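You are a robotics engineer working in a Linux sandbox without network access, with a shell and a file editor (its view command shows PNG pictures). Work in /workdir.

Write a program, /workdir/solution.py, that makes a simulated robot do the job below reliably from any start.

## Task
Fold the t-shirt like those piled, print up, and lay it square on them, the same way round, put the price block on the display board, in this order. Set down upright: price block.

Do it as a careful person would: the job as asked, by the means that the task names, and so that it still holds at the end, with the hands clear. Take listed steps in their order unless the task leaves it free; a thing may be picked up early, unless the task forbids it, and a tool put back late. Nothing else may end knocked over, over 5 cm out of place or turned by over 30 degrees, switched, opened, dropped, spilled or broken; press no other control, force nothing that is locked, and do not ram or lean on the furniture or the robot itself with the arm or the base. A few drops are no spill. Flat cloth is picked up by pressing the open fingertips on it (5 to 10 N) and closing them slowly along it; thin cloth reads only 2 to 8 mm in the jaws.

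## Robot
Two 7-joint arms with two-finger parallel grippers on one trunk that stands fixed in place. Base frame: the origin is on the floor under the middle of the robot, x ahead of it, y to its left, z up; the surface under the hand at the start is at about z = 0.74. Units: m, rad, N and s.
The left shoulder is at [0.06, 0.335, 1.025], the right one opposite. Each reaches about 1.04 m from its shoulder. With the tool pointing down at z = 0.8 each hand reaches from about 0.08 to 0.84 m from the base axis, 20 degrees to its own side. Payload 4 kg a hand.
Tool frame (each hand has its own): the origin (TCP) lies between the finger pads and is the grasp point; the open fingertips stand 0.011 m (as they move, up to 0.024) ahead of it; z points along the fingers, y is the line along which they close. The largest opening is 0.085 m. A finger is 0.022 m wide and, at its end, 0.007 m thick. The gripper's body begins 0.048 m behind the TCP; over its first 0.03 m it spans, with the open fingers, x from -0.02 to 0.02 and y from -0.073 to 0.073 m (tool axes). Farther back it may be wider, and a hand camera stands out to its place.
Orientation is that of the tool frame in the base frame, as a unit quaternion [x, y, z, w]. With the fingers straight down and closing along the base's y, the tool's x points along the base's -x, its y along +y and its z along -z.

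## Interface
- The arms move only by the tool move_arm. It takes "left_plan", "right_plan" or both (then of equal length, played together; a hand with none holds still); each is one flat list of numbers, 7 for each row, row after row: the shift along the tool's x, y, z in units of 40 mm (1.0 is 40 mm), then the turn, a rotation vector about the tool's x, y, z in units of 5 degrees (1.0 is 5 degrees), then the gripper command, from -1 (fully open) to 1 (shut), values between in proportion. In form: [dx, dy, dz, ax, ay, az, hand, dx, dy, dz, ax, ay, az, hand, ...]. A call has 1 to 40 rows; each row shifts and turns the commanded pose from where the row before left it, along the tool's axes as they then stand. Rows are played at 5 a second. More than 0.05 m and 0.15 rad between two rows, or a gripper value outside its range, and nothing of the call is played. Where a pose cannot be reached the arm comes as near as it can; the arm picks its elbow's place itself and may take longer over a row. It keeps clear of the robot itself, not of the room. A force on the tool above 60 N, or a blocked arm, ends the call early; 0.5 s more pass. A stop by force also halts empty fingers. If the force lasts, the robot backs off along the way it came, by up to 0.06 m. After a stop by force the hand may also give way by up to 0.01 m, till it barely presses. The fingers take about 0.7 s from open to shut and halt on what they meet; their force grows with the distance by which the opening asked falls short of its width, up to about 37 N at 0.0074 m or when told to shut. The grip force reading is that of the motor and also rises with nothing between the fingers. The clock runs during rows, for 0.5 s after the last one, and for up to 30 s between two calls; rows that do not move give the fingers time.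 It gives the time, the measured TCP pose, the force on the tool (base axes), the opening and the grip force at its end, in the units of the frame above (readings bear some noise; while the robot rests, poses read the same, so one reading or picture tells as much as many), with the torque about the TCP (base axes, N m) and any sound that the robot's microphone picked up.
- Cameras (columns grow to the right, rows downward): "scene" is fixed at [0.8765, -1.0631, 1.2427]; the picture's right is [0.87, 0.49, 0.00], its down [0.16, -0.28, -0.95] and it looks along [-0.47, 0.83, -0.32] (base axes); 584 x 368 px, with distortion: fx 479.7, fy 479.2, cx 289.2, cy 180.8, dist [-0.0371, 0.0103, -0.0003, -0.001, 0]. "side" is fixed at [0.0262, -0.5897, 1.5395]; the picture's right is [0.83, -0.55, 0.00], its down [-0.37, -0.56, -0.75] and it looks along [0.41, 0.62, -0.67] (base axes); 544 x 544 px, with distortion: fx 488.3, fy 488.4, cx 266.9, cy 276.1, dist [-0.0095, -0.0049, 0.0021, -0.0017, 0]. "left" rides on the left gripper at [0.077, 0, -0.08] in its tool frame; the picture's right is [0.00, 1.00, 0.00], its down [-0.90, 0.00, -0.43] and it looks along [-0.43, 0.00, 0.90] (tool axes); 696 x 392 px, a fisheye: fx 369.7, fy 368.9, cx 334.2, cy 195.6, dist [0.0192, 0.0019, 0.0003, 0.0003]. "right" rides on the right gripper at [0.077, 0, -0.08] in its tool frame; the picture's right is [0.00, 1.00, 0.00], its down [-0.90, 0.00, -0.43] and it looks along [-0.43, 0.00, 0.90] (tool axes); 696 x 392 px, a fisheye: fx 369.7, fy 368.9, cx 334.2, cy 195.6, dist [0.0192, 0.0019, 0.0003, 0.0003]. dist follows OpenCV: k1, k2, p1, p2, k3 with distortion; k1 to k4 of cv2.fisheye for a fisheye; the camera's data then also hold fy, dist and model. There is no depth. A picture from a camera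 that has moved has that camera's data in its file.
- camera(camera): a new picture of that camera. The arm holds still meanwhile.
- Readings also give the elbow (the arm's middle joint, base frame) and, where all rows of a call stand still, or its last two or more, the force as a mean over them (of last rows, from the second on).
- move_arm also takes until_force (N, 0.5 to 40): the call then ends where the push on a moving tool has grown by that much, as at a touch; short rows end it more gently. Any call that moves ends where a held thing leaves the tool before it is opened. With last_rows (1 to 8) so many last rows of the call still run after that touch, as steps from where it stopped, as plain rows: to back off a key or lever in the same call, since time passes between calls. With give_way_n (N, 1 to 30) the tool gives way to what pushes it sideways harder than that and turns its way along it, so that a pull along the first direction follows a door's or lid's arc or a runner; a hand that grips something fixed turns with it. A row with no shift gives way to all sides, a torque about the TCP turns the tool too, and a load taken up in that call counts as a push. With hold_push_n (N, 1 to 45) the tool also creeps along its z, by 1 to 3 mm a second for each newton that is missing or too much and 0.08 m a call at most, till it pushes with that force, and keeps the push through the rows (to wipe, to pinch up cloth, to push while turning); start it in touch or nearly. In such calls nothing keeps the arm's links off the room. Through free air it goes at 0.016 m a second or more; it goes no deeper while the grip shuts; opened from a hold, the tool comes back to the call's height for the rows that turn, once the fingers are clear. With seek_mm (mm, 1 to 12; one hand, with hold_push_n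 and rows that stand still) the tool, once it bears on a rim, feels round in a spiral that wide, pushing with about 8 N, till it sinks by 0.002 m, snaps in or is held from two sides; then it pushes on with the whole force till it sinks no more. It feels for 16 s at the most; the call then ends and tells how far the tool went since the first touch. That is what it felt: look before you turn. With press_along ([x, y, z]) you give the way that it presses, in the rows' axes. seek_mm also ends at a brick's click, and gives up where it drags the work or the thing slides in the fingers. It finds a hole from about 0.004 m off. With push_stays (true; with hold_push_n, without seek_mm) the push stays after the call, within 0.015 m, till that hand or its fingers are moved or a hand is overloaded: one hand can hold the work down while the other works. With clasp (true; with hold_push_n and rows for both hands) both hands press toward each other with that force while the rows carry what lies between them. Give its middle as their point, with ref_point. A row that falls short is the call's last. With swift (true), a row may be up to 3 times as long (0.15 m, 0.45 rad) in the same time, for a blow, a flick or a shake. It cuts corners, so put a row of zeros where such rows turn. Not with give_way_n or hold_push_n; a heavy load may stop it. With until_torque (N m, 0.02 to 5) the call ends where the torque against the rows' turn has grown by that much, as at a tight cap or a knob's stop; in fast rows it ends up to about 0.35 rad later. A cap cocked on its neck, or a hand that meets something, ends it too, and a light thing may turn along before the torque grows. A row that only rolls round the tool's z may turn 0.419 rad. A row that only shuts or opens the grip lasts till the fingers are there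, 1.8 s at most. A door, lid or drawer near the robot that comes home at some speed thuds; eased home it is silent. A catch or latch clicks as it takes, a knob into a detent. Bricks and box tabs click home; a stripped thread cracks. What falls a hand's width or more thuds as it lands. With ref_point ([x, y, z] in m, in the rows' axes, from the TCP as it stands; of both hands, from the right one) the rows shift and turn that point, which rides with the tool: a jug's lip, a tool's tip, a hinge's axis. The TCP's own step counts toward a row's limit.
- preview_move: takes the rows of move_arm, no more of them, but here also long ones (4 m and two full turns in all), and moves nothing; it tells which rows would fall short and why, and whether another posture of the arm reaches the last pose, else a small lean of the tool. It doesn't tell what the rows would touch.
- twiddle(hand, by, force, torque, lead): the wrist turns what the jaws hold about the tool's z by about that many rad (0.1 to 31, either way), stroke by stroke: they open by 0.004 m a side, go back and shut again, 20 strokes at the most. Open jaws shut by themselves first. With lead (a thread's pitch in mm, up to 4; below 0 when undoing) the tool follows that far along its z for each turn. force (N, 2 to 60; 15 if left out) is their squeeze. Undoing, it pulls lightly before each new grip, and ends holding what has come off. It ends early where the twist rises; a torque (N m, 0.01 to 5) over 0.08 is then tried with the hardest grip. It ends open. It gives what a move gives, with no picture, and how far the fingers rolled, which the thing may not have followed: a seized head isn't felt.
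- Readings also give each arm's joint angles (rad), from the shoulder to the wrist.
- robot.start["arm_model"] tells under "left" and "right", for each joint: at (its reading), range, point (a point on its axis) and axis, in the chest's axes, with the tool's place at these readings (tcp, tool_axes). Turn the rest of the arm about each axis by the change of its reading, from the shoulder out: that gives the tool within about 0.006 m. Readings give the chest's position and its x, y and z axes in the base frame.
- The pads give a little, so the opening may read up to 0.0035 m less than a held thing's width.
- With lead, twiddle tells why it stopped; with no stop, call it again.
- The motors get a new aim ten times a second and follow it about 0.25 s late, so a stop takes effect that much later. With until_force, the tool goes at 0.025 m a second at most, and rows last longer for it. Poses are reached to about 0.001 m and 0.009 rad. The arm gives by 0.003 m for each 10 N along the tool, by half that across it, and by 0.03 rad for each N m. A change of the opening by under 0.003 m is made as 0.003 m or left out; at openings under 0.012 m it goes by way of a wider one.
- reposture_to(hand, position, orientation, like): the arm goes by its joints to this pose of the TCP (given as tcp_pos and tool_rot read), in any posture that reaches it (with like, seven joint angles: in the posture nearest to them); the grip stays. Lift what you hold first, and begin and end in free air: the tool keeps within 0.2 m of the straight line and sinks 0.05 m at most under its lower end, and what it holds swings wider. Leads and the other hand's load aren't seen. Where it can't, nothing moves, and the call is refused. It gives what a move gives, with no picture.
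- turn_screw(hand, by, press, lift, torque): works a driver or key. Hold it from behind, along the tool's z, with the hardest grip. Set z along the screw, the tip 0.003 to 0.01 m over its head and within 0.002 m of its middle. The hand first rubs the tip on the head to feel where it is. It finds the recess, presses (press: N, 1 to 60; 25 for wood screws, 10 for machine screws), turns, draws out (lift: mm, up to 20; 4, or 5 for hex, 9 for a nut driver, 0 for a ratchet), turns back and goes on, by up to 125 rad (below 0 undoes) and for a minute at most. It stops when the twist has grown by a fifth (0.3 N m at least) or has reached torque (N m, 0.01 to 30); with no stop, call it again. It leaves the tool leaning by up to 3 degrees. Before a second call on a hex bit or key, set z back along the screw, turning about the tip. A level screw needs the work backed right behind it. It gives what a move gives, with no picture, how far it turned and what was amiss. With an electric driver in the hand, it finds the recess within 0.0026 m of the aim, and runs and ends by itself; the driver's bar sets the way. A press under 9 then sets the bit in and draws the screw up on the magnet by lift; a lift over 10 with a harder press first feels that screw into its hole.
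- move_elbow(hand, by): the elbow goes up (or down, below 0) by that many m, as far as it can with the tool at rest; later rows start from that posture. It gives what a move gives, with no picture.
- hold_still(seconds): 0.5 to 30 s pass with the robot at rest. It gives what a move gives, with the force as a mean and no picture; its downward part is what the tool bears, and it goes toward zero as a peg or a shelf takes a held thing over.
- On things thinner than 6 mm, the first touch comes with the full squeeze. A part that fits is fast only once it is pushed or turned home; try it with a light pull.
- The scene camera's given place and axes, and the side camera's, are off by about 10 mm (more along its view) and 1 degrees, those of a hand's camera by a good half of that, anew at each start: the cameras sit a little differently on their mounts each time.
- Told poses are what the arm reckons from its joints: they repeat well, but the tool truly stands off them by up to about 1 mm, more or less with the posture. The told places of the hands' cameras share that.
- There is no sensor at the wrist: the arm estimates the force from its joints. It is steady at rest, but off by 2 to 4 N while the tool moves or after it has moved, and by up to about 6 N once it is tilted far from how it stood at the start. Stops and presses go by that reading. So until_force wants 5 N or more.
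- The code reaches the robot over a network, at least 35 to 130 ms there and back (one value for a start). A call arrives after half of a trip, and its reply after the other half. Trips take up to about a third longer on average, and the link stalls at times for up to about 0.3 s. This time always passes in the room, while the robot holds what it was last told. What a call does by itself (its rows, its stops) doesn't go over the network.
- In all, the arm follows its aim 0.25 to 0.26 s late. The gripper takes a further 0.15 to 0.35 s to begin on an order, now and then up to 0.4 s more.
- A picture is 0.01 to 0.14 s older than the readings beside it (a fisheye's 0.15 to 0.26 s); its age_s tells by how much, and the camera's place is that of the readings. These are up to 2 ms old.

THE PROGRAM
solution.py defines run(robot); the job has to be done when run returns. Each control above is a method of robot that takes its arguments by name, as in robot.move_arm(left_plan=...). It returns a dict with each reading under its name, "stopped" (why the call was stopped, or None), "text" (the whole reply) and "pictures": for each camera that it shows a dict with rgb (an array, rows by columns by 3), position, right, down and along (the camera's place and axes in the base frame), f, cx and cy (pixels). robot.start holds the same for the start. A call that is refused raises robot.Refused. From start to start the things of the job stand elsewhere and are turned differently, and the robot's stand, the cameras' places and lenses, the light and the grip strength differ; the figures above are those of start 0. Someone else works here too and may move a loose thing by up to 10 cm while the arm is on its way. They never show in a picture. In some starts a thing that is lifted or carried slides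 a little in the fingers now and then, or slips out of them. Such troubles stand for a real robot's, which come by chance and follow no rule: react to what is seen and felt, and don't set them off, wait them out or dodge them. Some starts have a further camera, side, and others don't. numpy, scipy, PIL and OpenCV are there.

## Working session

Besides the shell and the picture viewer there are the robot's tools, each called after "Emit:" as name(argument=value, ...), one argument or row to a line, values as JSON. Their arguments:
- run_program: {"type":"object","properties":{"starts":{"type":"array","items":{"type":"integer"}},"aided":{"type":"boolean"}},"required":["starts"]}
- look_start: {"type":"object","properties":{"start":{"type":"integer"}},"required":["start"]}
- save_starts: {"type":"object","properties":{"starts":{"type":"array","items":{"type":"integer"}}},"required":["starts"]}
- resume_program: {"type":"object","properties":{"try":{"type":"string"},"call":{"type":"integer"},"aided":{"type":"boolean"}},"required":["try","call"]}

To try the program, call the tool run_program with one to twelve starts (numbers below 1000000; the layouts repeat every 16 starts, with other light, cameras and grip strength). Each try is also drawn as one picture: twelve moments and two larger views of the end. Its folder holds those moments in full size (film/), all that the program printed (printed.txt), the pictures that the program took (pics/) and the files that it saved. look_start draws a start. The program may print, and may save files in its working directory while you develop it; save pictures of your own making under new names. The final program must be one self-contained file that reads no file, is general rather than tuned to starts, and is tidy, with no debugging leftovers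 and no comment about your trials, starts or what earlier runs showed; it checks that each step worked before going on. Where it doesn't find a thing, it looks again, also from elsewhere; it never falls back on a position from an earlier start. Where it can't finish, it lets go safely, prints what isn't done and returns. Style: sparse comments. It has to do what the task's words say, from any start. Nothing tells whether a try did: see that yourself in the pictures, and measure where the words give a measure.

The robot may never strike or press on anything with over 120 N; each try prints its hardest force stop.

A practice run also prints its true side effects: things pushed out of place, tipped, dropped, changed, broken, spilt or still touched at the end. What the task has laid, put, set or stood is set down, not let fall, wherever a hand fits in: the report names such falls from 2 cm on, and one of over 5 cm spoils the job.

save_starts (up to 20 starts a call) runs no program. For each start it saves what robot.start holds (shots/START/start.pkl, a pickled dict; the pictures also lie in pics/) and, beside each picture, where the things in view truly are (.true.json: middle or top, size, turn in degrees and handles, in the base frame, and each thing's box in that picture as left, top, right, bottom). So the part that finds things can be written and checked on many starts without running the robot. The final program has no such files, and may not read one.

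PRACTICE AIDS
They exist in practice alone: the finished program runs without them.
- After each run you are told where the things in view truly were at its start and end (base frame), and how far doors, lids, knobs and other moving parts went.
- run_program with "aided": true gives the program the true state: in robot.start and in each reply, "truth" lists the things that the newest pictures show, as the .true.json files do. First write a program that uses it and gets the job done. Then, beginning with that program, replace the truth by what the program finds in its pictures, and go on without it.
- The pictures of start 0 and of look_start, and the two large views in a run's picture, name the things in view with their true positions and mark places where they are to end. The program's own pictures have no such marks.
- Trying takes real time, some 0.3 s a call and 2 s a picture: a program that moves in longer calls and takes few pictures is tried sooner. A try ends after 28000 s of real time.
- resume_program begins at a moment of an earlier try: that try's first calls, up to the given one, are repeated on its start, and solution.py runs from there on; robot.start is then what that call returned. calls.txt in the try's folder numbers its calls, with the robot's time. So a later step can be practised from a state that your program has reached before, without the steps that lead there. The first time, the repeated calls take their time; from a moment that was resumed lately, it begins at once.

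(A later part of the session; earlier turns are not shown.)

```bash
cd /workdir && wc -l src/*.py && cat dev/build.sh dev/var.py && cat src/a_head.py src/b_arm.py
```

```text
   40 src/a_head.py
  207 src/b_arm.py
  196 src/c_view.py
   37 src/d_shapes.py
   94 src/e_scene.py
  343 src/f_fold.py
   94 src/g_block.py
 1011 total
#!/bin/bash
cd /workdir; cat src/*.py dev/idtab.py dev/var.py dev/dbg.py > solution.py

_run0 = run
def run(robot):
    global P
    k = start_id(robot)
    P = {"c": ((0.052, 0.017, True, 0.026), (0.046, 0.016, False, 0.005), (0.046, 0.016, False, 0.005))[k % 3]}
    print(P)
    _run0(robot)
"""Fold the t-shirt onto its pile, then stand the price block on the display board."""
from contextlib import contextmanager, suppress
from itertools import combinations

import cv2
import numpy as np
from scipy.ndimage import map_coordinates
from scipy.optimize import least_squares, minimize
from scipy.spatial.transform import Rotation as Rot

HANDS = ("left", "right")
SIDE = {"left": 1, "right": -1}
OTHER = {"left": "right", "right": "left"}
SHOULDER = {h: np.array([0.06, 0.335 * SIDE[h], 1.025]) for h in HANDS}
UPPER_ARM, FOREARM = 0.4208, 0.3143
TABLE = 0.74
OPEN = 0.085


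def unit(deg):
    return np.array([np.cos(np.radians(deg)), np.sin(np.radians(deg))])


def azim(v):
    return float(np.degrees(np.arctan2(v[1], v[0])))


def wrap(deg, half=180):
    return (deg + half) % (2 * half) - half


def norm(v):
    return float(np.linalg.norm(v))


def axes(deg):
    """Rows: the direction deg and the direction to its left."""
    return np.array([unit(deg), unit(deg + 90)])


# ---------------------------------------------------------------- hand poses
# A pose is [x, y, height, lean x, lean y, spin, opening]: the middle between the fingertips, the height of their
# lowest corner over the table, the way the fingers point off the vertical (degrees), the side that the camera
# is on (degrees), and the opening.

def pose(xy, z, lean=(0, 0), spin=0, opening=0):
    return np.array([xy[0], xy[1], z, lean[0], lean[1], spin, opening], float)


def alter(s, xy=None, z=None, lean=None, spin=None, opening=None, by=(0, 0), up=0):
    old = (s[:2], s[2], s[3:5], s[5], s[6])
    s = pose(*(o if n is None else n for o, n in zip(old, (xy, z, lean, spin, opening))))
    s[:3] += [by[0], by[1], up]
    return s


def tool_axes(lean, spin):
    turn = Rot.from_rotvec([lean[1], -lean[0], 0], degrees=True) * Rot.from_euler("z", spin, degrees=True)
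    return turn.as_matrix() * [1, -1, -1]


def tip_offset(tool, opening):
    """From the TCP to the point that a pose gives."""
    ahead = 0.024 - 0.057 * (1 - np.sqrt(1 - ((opening / 2 - 0.005) / 0.057) ** 2))
    drop = abs(tool[2, 0]) * 0.011 + abs(tool[2, 1]) * (opening / 2 + 0.007)
    return tool[:, 2] * ahead - [0, 0, drop + TABLE]


def tcp_of(s):
    tool = tool_axes(s[3:5], s[5])
    return s[:3] - tip_offset(tool, s[6]), tool


def joints_of(hand, tcp, tool):
    """Where the elbow, when it is up, and the wrist are, from the shoulder."""
    wrist = tcp - 0.31 * tool[:, 2] - SHOULDER[hand]
    span = norm(wrist)
    out = wrist / span
    up = np.array([0, 0, 1.0]) - out[2] * out
    dip = np.arccos(np.clip((span ** 2 + FOREARM ** 2 - UPPER_ARM ** 2) / (2 * span * FOREARM), -1, 1))
    return wrist - FOREARM * (np.cos(dip) * out - np.sin(dip) * up / norm(up)), wrist


def strain(hand, s):
    """How far the arm is overstretched, and how far it is cramped (in reach: both 0 or less)."""
    tcp, tool = tcp_of(s)
    elbow, wrist = joints_of(hand, tcp, tool)
    span = norm(wrist)
    bend = np.arccos(np.clip((wrist - elbow) @ tool[:, 2] / FOREARM, -1, 1)) if span > 0.4 else 0
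    return max(span - 0.705, 0.2 * (bend - 1.88)), 0.32 - span


def fit(hand, s):
    """The pose, leant outward or inward just as far as the arm's reach asks, and drawn in if that won't do."""
    far, cramped = strain(hand, s)
    if max(far, cramped) <= 0:
        return s
    out = s[:3] + [0, 0, TABLE] - SHOULDER[hand]
    if far > 0:
        which, utmost = 0, unit(azim(out)) * azim([-out[2], norm(out[:2])])
    else:
        which, utmost = 1, s[3:5] - 70 * unit(azim(out))
    low, high = s[3:5], utmost
    for _ in range(9):
        middle = (low + high) / 2
        if strain(hand, alter(s, lean=middle))[which] > 0:
            low = middle
        else:
            high = middle
    s = alter(s, lean=high)
    return alter(s, by=-unit(azim(out)) * max(strain(hand, s)[0] - 0.015, 0))


def level_pose(hand, xy, z, closing, opening, lean=(0, 0), spin_near=None):
    """The pose in reach, with both fingertips level, that is nearest to the closing line and the lean asked."""
    near = azim(xy - SHOULDER[hand][:2]) if spin_near is None else spin_near
    spin = near + wrap(closing + 90 - near, 90)
    pitch = np.dot(lean, unit(spin))
    options = sorted(((t, p) for t in range(-60, 61, 6) for p in range(-60, 61, 3)),
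                     key=lambda o: o[0] ** 2 + 0.5 * (o[1] - pitch) ** 2)
    for turn, p in options:
        s = pose(xy, z, p * unit(spin + turn), spin + turn, opening)
        wrist = SHOULDER[hand] + joints_of(hand, *tcp_of(s))[1]
        if max(strain(hand, s)) <= 0 and norm((wrist - SHOULDER[OTHER[hand]])[:2]) > 0.24:
            return s
    return fit(hand, pose(xy, z, lean, spin, opening))


class Trouble(Exception):
    """A step did not work."""


class Arms:
    def __init__(self, robot):
        self.robot = robot
        self.reading = robot.start
        self.aim, self.at = {}, {}
        for h in HANDS:
            self.take_stock(h, min(self.width(h), OPEN))

    def tcp(self, hand):
        return np.array(self.reading[hand + "_tcp_pos"], float), Rot.from_quat(self.reading[hand + "_tool_rot"]).as_matrix()

    def width(self, hand):
        return self.reading[hand + "_gripper_width"]

    def force(self, hand):
        return np.array(self.reading[hand + "_ft_force"], float)

    def take_stock(self, hand, opening):
        tcp, tool = self.aim[hand] = self.tcp(hand)
        lean = np.degrees(np.arccos(np.clip(-tool[2, 2], -1, 1))) * unit(azim(tool[:, 2]))
        spin = azim((tool_axes(lean, 0) * [1, -1, -1]).T @ tool[:, 0])
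        near = azim(tcp - SHOULDER[hand]) - SIDE[hand] * np.degrees(self.reading[hand + "_joint angles"][6])
        if hand in self.at:
            near = self.at[hand][5]
        tip = tcp + tip_offset(tool, opening)
        self.at[hand] = pose(tip, tip[2], lean, near + wrap(spin - near), opening)

    def holds(self, hand, least=0.001):
        return self.at[hand][6] == 0 and self.width(hand) > least

    def play(self, tracks, **options):
        """Plays one pose a row for each hand. False if the robot stopped or fell short."""
        for first in range(0, len(next(iter(tracks.values()))), 40):
            plans = {}
            for h, track in tracks.items():
                rows = []
                for s in track[first:first + 40]:
                    (p, tool), (q, turned) = self.aim[h], tcp_of(s)
                    turn = Rot.from_matrix(tool.T @ turned).as_rotvec(degrees=True)
                    rows += [*(tool.T @ (q - p) / 0.04), *(turn / 5), np.clip(1 - 2 * s[6] / OPEN, -1, 1)]
                    self.aim[h], self.at[h] = (q, turned), s
                plans[h + "_plan"] = [float(v) for v in rows]
            self.reading = self.robot.move_arm(**plans, **options)
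            cut_short = self.reading["stopped"] or "out of reach" in self.reading["text"]
            if cut_short or any(norm(self.tcp(h)[0] - self.aim[h][0]) > 0.02 for h in tracks):
                for h, track in tracks.items():
                    self.take_stock(h, min((s[6] for s in track), key=lambda o: abs(o - self.width(h))))
                return False
        return True

    def rows(self, ways, step, limit):
        tracks = {h: [self.at[h]] for h in ways}
        for k in range(max(len(way) for way in ways.values())):
            ends = {h: (tracks[h][-1], fit(h, way[min(k, len(way) - 1)])) for h, way in ways.items()}
            n = 1 + int(max(max(norm(b[:3] - a[:3]) / step, norm(b[3:6] - a[3:6]) / (8 * limit)) for a, b in ends.values()))
            for n in range(n, n + 60):
                legs = {h: [a + (b - a) * t for t in np.linspace(0, 1, n + 1)] for h, (a, b) in ends.items()}
                for h, leg in legs.items():
                    slack = leg[0] - fit(h, leg[0])
                    legs[h] = [fit(h, s) + slack * (1 - i / n) for i, s in enumerate(leg)]
                frames = [[tcp_of(s) for s in leg] for leg in legs.values()]
                if all(norm(p - q) < 0.05 * limit and Rot.from_matrix(a.T @ b).magnitude() < 0.15 * limit
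                       for leg in frames for (p, a), (q, b) in zip(leg, leg[1:])):
                    break
            for h in ways:
                tracks[h] += legs[h][1:]
        return {h: track[1:] for h, track in tracks.items()}

    def go(self, ways, step=0.045, **options):
        """ways: for each hand its poses in turn. step: metres a row."""
        for _ in range(4):
            tracks = self.rows(ways, step, 2.4 if options.get("swift") else 0.98)
            if self.play(tracks, **options):
                return
            if "out of reach" not in self.reading["text"]:
                break
            done = sum(np.linalg.norm((np.array(t) - self.at[h])[:, :3], axis=1) for h, t in tracks.items()).argmin()
            ways = {h: track[done:] for h, track in tracks.items()}
            self.untwist()
            self.raise_elbows(0.01)
        raise Trouble(self.reading["stopped"] or "a hand did not get there")

    def hurry(self, ways):
        self.go(ways, 0.08, swift=True)

    def together(self, *stops, step=0.045):
        """Each stop gives a pose for each hand. Where one hand has to fall short, the other does so too."""
        short = [max((fit(h, s)[:2] - s[:2] for h, s in stop.items()), key=norm) for stop in stops]
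        self.go({h: [alter(stop[h], by=by) for stop, by in zip(stops, short)] for h in stops[0]}, step)

    def feel(self, hand, s, force):
        """Moves toward the pose till something is touched. False if nothing was."""
        return not self.play(self.rows({hand: [s]}, 0.003, 0.98), until_force=force)

    def raise_elbows(self, allowed=0.04):
        for h in HANDS:
            sag = SHOULDER[h][2] + joints_of(h, *self.aim[h])[0][2] - self.reading[h + "_elbow"][2]
            if sag > allowed:
                with suppress(self.robot.Refused):
                    self.reading = self.robot.move_elbow(hand=h, by=float(min(sag - 0.003, 0.2)))

    def untwist(self):
        """Brings an arm that has wound itself up back to the plain posture, if its hand is empty and in free air."""
        for h in HANDS:
            q = self.reading[h + "_joint angles"]
            free = self.at[h][2] > 0.13 and self.at[h][6] > 0 and self.width(h) < self.at[h][6] + 0.005
            if free and (min(q[1], q[5]) < 0 or max(abs(q[0]), abs(q[2]), abs(q[4])) > 1.5):
                tcp, tool = self.aim[h]
                with suppress(self.robot.Refused):
                    self.reading = self.robot.reposture_to(
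                        hand=h, position=tcp.tolist(), orientation=Rot.from_matrix(tool).as_quat().tolist(),
                        like=[0, 0.6, -0.4, 1.6, 0.25, 1.0, 0])
                    self.take_stock(h, self.at[h][6])
```

```bash
cd /workdir && cat src/f_fold.py
```

```text
# ---------------------------------------------------------------- folding

def facing(frame, hand, place, z, forward=0, inward=25, spin=90):
    """The pose of one of two hands that hold an edge between them."""
    lean = forward * frame.ahead - SIDE[hand] * inward * frame.left
    return pose(frame.world(place), z, lean, frame.angle - SIDE[hand] * spin)


def swing(s, to, top, end, lean):
    """The poses that carry a pinched edge over in an arc."""
    return [alter(s, by=((1 - np.cos(np.pi * t)) / 4 + t / 2) * (to - s[:2]), z=top * np.sin(np.pi * t) + end * t,
                  lean=s[3:5] + (lean - s[3:5]) * t, opening=0) for t in np.arange(1, 7) / 6]


def pinned(s, inside):
    """The poses that shut the fingers while the one nearer to the place inside stays put."""
    line = unit(s[5] + 90)
    line *= np.sign(line @ (inside - s[:2]))
    openings = [*np.linspace(s[6], 0.014, 7), 0, 0, 0]
    return [alter(s, by=line * (s[6] - max(was, 0.008)) / 2, opening=now) for was, now in zip(openings, openings[1:])]


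def shows_print(shirt):
    return (shirt.mask & shirt.map.print).sum() * shirt.map.cell ** 2 > 0.001


def side_reach(shirt, body, side, start, end):
    """How far the cloth reaches to one side between two distances from the neck."""
    along, across = body.own(shirt.outline).T
    return (side * across[(along > start) & (along < end)]).max(initial=0)


def hem_frame(shirt, bench, end):
    """The frame of a hem at the shirt's near (-1) or far (1) end, how well it fits there, and that end."""
    reach = (farthest(shirt.outline, end * bench.ahead) - shirt.middle) @ bench.ahead
    return *shirt.match(HEM * [end, 1], Frame(shirt.middle + reach * bench.ahead, bench.angle)), end


def flat_frame(shirt, bench):
    """The spread shirt's frame, from the back of the neck to the middle of the hem, and how well its cut fits."""
    rough, share = shirt.match(BODY, Frame(shirt.middle - 0.19 * bench.ahead, bench.angle))
    if share < 0.6:
        return rough, share
    outline = rough.own(shirt.outline)
    tips = [farthest(outline[abs(outline[:, 1] - side * 0.065) < 0.04], [-1, side * 0.15]) for side in (1, -1)]
    hem = [farthest(outline, [1, side]) for side in (1, -1)]
    neck = np.mean(tips, 0) + [0.008, 0]
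    return Frame(rough.world(neck), rough.angle + azim(np.mean(hem, 0) - neck)), share


def strip_frame(shirt, body):
    """The frame of the chest: from the back of the neck down the middle between the folded sides."""
    stations = np.arange(0.06, 0.23, 0.02)
    middles = [sum(side * side_reach(shirt, body, side, s - 0.01, s + 0.01) for side in (1, -1)) / 2 for s in stations]
    slope, offset = np.polyfit(stations, middles, 1)
    return at_neck(shirt, Frame(body.world([0, offset]), body.angle + np.degrees(slope)))


def at_neck(shirt, frame):
    """The frame, slid along itself to the back of the neck."""
    outline = frame.own(shirt.outline)
    top = np.mean([outline[outline[:, 1] * side > 0.02, 0].min(initial=LENGTH) for side in (1, -1)])
    return Frame(frame.world([top + 0.008, 0]), frame.angle)


class Folding:
    def __init__(self, scene):
        self.scene, self.arms = scene, scene.arms

    def see(self, along=0.18, height=0.56, level=0.008):
        return self.scene.see_shirt(self.scene.bench.world([along, 0]), height, level)

    def approach(self, spots):
        self.arms.hurry({h: [alter(spots[h], up=0.1) if h in spots else self.scene.parked(h)] for h in HANDS})

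    def pinch(self, spots, inside, pinning=False):
        """Pinches up the cloth at the poses; after a miss, a little farther toward the place inside."""
        a = self.arms
        a.raise_elbows()
        for _ in range(3):
            a.go({h: [alter(s, up=0.04), alter(s, up=0.012), s, s] + (pinned(s, inside) if pinning else [alter(s, opening=0)] * 2)
                  for h, s in spots.items()})
            missed = {h: s for h, s in spots.items() if not a.holds(h, 0.00145)}
            if not missed:
                return
            a.go({h: [alter(a.at[h], up=0.02), alter(s, up=0.04)] for h, s in missed.items()})
            spots = {h: alter(s, by=0.006 * unit(azim(inside - s[:2]))) for h, s in missed.items()}
        raise Trouble("the fingers caught no cloth")

    def carry(self, *stops, step=0.045):
        self.arms.together(*stops, step=step)
        if not all(self.arms.holds(h) for h in stops[0]):
            raise Trouble("the cloth slipped from the fingers")

    def let_go(self, wipes, opening=0.025, rise=0.003):
        """Opens the fingers and wipes the pinched edge flat on the way out."""
        ways = {}
        for h, wipe in wipes.items():
            s = alter(self.arms.at[h], opening=opening)
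            ways[h] = [s, s, s, alter(s, by=wipe, up=rise), alter(s, by=wipe * (1 + 0.02 / (norm(wipe) + 1e-6)), up=0.07)]
        self.arms.go(ways)

    def put_down(self):
        """Lays whatever cloth the hands hold on the bench, and lets go."""
        a, bench = self.arms, self.scene.bench
        lifting = [h for h in HANDS if a.holds(h) and a.at[h][2] > 0.03]
        for h in set(HANDS) - set(lifting):
            s = alter(a.at[h], opening=0.035)
            a.go({h: [s, s, alter(s, z=max(s[2], 0.2)), self.scene.parked(h)]})
        if lifting:
            half = norm(a.at[lifting[0]][:2] - a.at[lifting[-1]][:2]) / 2
            a.together(*({h: facing(bench, h, [along, SIDE[h] * half], z) for h in lifting}
                         for along, z in ((0.1, 0.35), (0.02, 0.35), (0.25, 0.1), (0.34, 0.012))))
            self.let_go({h: 0.015 * bench.ahead for h in lifting}, 0.035)

    @contextmanager
    def trying(self):
        """For a step whose outcome is looked at next."""
        try:
            yield
        except Trouble:
            self.put_down()

    def is_edge(self, hand, place):
        """Whether the hand's camera still shows the cloth's edge at the place."""
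        chart = Map(self.scene.view(hand), place, 0.025, 0.004)
        return 0.1 < chart.cloth.mean() < 0.9

    def lay_by_cuffs(self, heap):
        """Hangs the shirt from the two corners that lie farthest apart and lays it out away from the robot."""
        a, bench = self.arms, self.scene.bench
        cuffs = max(combinations(heap.corners(), 2), key=lambda c: norm(c[0][0] - c[1][0]))
        cuffs = dict(zip(HANDS, sorted((Frame(*c[:2]) for c in cuffs), key=lambda c: -c.origin[1])))
        spots = {h: level_pose(h, c.world([0.012, -0.006]), 0, c.angle + 90, 0.03) for h, c in cuffs.items()}
        a.hurry({"right": [alter(spots["right"], z=0.16, by=[0.02, -0.1], opening=OPEN)]})
        a.raise_elbows(0.015)
        a.hurry({"left": [alter(spots["left"], z=0.16, by=[0, 0.15]), alter(spots["left"], z=0.07, by=[0, 0.03])]})
        self.pinch({"left": spots["left"]}, heap.middle)
        if not self.is_edge("right", spots["right"][:2]):
            raise Trouble("the t-shirt has been moved")
        self.pinch({"right": spots["right"]}, heap.middle)

        def stop(along, z, half=0.225, forward=0):
            return {h: facing(bench, h, [along, side * half], z, forward, 15, 92 - 8 * side) for h, side in SIDE.items()}

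        up = {"left": alter(a.at["left"], z=0.11, by=[0, 0.08]), "right": alter(a.at["right"], z=0.13)}
        self.carry(up, stop(0.12, 0.38, 0.205), stop(0.0, 0.41, forward=10), *[stop(-0.03, 0.41, forward=10)] * 2)
        a.raise_elbows()
        self.carry(stop(-0.02, 0.36, forward=10), stop(0.06, 0.28), stop(0.25, 0.1), stop(0.36, 0.012), step=0.035)
        self.let_go({h: 0.015 * bench.ahead for h in HANDS}, 0.03)

    def lay_by_hem(self, shirt, hem, end):
        """Hangs the shirt from its hem, which lies at its near (-1) or far (1) end, and lays it out, neck first."""
        a, bench = self.arms, self.scene.bench
        outline = hem.own(shirt.outline)
        spots = {h: level_pose(h, hem.world(farthest(outline, [end, side]) - [end * 0.007, side * 0.012]), 0, hem.angle,
                               0.034, -side * 15 * hem.left, -75 * side) for h, side in SIDE.items()}
        self.approach(spots)
        self.pinch(spots, shirt.middle, pinning=True)
        half = norm(a.at["left"][:2] - a.at["right"][:2]) / 2 + 0.007

        def stop(along, z, forward=0):
            return {h: facing(bench, h, [along, side * half], z, forward, 15) for h, side in SIDE.items()}

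        up = {h: alter(a.at[h], z=0.06, by=-end * 0.015 * hem.ahead + side * 0.007 * hem.left) for h, side in SIDE.items()}
        self.carry(up, stop(0.2 + 0.08 * end, 0.27), stop(0.14, 0.47, 10), stop(-0.06, 0.47, 10))
        a.raise_elbows()
        self.carry(stop(-0.05, 0.42, 10), stop(0.08, 0.28), stop(0.28, 0.09), stop(0.38, 0.03), stop(0.425, 0.006))
        self.let_go({h: 0.03 * bench.ahead for h in HANDS})

    def spread(self, shirt):
        """Lays the shirt out flat, print down, its neck toward the robot."""
        bench = self.scene.bench
        for attempt in range(8):
            body, share = flat_frame(shirt, bench)
            sleeves = min(side_reach(shirt, body, side, 0, 0.22) for side in (1, -1))
            if not shows_print(shirt) and share > 0.9 - 0.025 * attempt and sleeves > 0.215 - 0.01 * attempt:
                return shirt, body
            hem, share, end = max((hem_frame(shirt, bench, end) for end in (-1, 1)), key=lambda found: found[1])
            with self.trying():
                if share > 0.6:
                    self.lay_by_hem(shirt, hem, end)
                else:
                    self.lay_by_cuffs(shirt)
            shirt = self.see(level=0.005)
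        raise Trouble("the t-shirt would not lie flat")

    def turn_in(self, hand, shirt, body, spot, to, closing, end, arc):
        """Carries a spot of the hand's side of the shirt over to another; both are (from the neck, outward)."""
        side, out = SIDE[hand], SIDE[hand] * body.left
        s = level_pose(hand, body.world(np.multiply(spot, [1, side])), 0, body.angle + side * closing, 0.032, spin_near=0)
        self.approach({hand: s})
        self.pinch({hand: s}, shirt.middle)
        top = arc * max(spot[1] - to[1], 0.11) / 2
        self.carry(*({hand: w} for w in swing(s, body.world(np.multiply(to, [1, side])), top, end, 35 * out)))
        self.let_go({hand: -0.02 * out})

    def fold_side(self, hand, shirt, body):
        side, half = SIDE[hand], PILE_SIZE[1] / 2
        span = side_reach(shirt, body, side, 0, 0.22)
        for attempt in range(6):
            outline = body.own(shirt.outline) * [1, side]
            skirt, sleeve = side_reach(shirt, body, side, 0.27, 0.5), side_reach(shirt, body, side, 0, 0.27)
            edge = side_reach(shirt, body, side, 0.37, 0.39)
            allowed = half + 0.022 + 0.005 * max(attempt - 3, 0)
            if max(skirt, sleeve) < allowed:
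                return shirt, body
            with self.trying():
                if edge > HALF_BODY - 0.02 or attempt == 0:
                    self.turn_in(hand, shirt, body, [0.38, edge - 0.01], [0.386, 0.031], 90, 0.008, 0.9)
                elif sleeve >= allowed:
                    cuff = farthest(outline[outline[:, 0] < 0.27], unit(100))
                    reach = max(span, (span + HALF_SPAN) / 2) if attempt == 1 else cuff[1]
                    self.turn_in(hand, shirt, body, cuff - [-0.002, 0.013], [0.083, 2 * half + 0.005 - reach], 75, 0.016, 0.7)
                else:
                    bulge = farthest(outline[outline[:, 0] > 0.27], unit(90))
                    self.turn_in(hand, shirt, body, bulge - [0, 0.01], [bulge[0], 2 * half - bulge[1]], 90, 0.01, 0.9)
            shirt = self.see()
            if hand == "right":
                body, _ = shirt.match(BODY[BODY[:, 1] > -0.07], body, range(-8, 9, 4))
        raise Trouble("a side of the t-shirt would not stay folded")

    def fold_in_half(self, shirt, body):
        a = self.arms
        outline = body.own(shirt.outline)
        spots = {h: level_pose(h, body.world(farthest(outline, [1, side]) - [0.008, side * 0.016]), 0, body.angle, 0.036,
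                               -side * 25 * body.left, -80 * side) for h, side in SIDE.items()}
        self.approach(spots)
        self.pinch(spots, shirt.middle, pinning=True)
        half = norm(a.at["left"][:2] - a.at["right"][:2]) / 2 + 0.003
        self.carry({h: alter(a.at[h], z=0.05, by=-0.02 * body.ahead) for h in HANDS},
                   *({h: facing(body, h, [along, side * half], z) for h, side in SIDE.items()}
                     for along, z in ((0.335, 0.12), (0.22, 0.15))))
        a.raise_elbows()
        # A thick pinch, or a hand that leant far, has gathered cloth from farther up and leaves more of it beyond.
        beyond = {h: (0.405 - body.own(s[:2])[0]) / 2 + 7 * a.width(h) + 0.001 * (s[3:5] @ body.ahead) for h, s in spots.items()}
        self.carry(*({h: facing(body, h, [along + np.clip(beyond[h], 0.02, 0.07), side * half], z, forward)
                      for h, side in SIDE.items()} for along, z, forward in ((0.06, 0.12, 5), (0.013, 0.065, 10), (-0.012, 0.018, 15))))
        self.let_go({h: np.zeros(2) for h in HANDS}, 0.035)

    def see_collar(self, *views):
        """Where the neck of the topmost shirt lies on the pile."""
        pile = self.scene.pile
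        charts = [Map(view, pile.world([0.07, 0]), 0.14, PILE_TOP + 0.017) for view in views]
        seams = sum(chart.seams() for chart in charts)
        collar, _ = charts[0].search(seams, COLLAR, pile.angle + np.arange(168, 193, 4), pile.world([0.11, 0]), 0.045)
        return pile.own(collar.origin)

    def take_by_fold(self, shirt, body):
        """Lifts the packet by the two ends of its fold. Tells where each hand holds it."""
        a, pile = self.arms, self.scene.pile
        outline = body.own(shirt.outline)
        fold = outline[outline[:, 0] > outline[:, 0].max() - 0.05]
        spots, inward = {}, {}
        for h, side in SIDE.items():
            across = side * ((side * fold[:, 1]).max() - 0.036)
            edge = outline[abs(outline[:, 1] - across) < 0.01, 0].max()
            needed = -side * fit(h, facing(pile, h, [-0.09, across], PILE_TOP))[3:5] @ pile.left
            inward[h] = np.clip(needed - 10, 28, 57)
            spots[h] = level_pose(h, body.world([edge - P["c"][1], across]), 0, body.angle, P["c"][0],
                                  -side * inward[h] * body.left, -80 * side)
        self.approach(spots)
        self.pinch(spots, body.origin, P["c"][2])
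        grip = {h: body.own(a.at[h][:2]) for h in HANDS}
        skew = (grip["left"][0] - grip["right"][0]) / 2
        self.carry({h: alter(a.at[h], z=0.07, by=-0.02 * body.ahead) for h in HANDS},
                   *({h: facing(body, h, [along, grip[h][1]], z + side * skew, 0, inward[h]) for h, side in SIDE.items()}
                     for along, z in ((0.12, 0.17), (0.06, 0.24), (0.06, 0.3))))
        return grip

    def lay_on_pile(self, shirt, body):
        """Draws the hanging packet, collar last, over the pile's far edge, which turns it print up."""
        a, pile = self.arms, self.scene.pile
        grip = self.take_by_fold(shirt, body)
        hang, middle = (grip["left"] + grip["right"]) / 2
        skew, half = (grip["left"] - grip["right"]) / 2
        length = body.own(shirt.outline)[:, 0].max()
        goal = Frame(pile.world([length / 2 - hang - P["c"][3], middle / 2]), pile.angle)

        def stop(along, z, forward=20):
            steep = min(z / hang, 1)
            return {h: facing(goal, h, [along - side * skew * np.sqrt(1 - steep ** 2), side * half],
                              PILE_TOP + z + side * skew * steep, forward, 28) for h, side in SIDE.items()}

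        for attempt in range(3):
            a.raise_elbows()
            self.carry(stop(hang + 0.07, hang + 0.07), *[stop(hang + 0.07, hang + 0.04)] * 3)
            self.carry(stop(hang + 0.07, hang - 0.02), stop(hang + 0.035, hang - 0.045), stop(hang - 0.03, 0.11),
                       stop(0.085, 0.08), stop(0.012, 0.04, 10), step=0.03)
            off = self.see_collar(*map(self.scene.view, HANDS))[1]
            if abs(off) < 0.012 + 0.004 * attempt or attempt == 2:
                break
            self.carry(stop(0.07, 0.115), stop(hang - 0.04, hang - 0.01), stop(hang + 0.01, hang + 0.06))
            skew -= np.clip(off, -0.025, 0.025) * half / hang
        self.carry(stop(0, 0.012, 35), step=0.03)
        self.leave_fold()

    def leave_fold(self):
        """Opens the fingers and draws them back over the fold without dragging it."""
        a, pile = self.arms, self.scene.pile
        ways = {}
        for h in HANDS:
            s = alter(a.at[h], opening=0.04)
            front_tip = s[2] + 0.047 * max(tool_axes(s[3:5], s[5])[:2, 2] @ pile.ahead, 0)
            ways[h] = [s, s, s] + [alter(s, by=-back * pile.ahead, up=max(PILE_TOP + z - front_tip, 0))
                                   for back, z in ((0.008, 0.038), (0.05, 0.046), (0.06, 0.12))]
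        a.go(ways, 0.02)
        a.go({h: [alter(a.at[h], z=0.22, by=[0.05, 0.04 * side], lean=(0, -20 * side))] for h, side in SIDE.items()})

    def inspect(self):
        """Whether the shirt lies print up on the pile, with its edges on the pile's and its collar in the middle."""
        pile = self.scene.pile
        view = self.scene.look("left", pile.origin, 0.45)
        chart = Map(view, pile.origin, 0.25, PILE_TOP + 0.012)
        for top in chart.patches(chart.tidy(chart.yellow, 0.006), 0.02):
            outline = pile.own(top.outline)
            beyond = np.array([-outline.min(0), outline.max(0)]) - PILE_SIZE / 2
            errors = [*beyond.ravel(), *beyond.sum(0), self.see_collar(view)[1]]
            return shows_print(top) and max(map(abs, errors)) < 0.025
        return False

    def run(self):
        scene = self.scene
        shirt, body = self.spread(scene.see_shirt(scene.survey(), 0.34, 0.004))
        for hand in ("right", "left"):
            shirt, body = self.fold_side(hand, shirt, body)
        body = strip_frame(shirt, body)
        for _ in range(3):
            with self.trying():
                self.fold_in_half(shirt, body)
            scene.see_pile(scene.pile.origin)
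            shirt = self.see(0.13, 0.4, 0.012)
            body = at_neck(shirt, body)
            if (abs(np.ptp(body.own(shirt.outline), axis=0) - PILE_SIZE) < 0.05).all():
                break
            shirt = self.see()
        else:
            raise Trouble("the t-shirt would not fold in half")
        self.lay_on_pile(shirt, body)
        if not self.inspect():
            print("Not done: the t-shirt does not lie quite square on the pile.")
```

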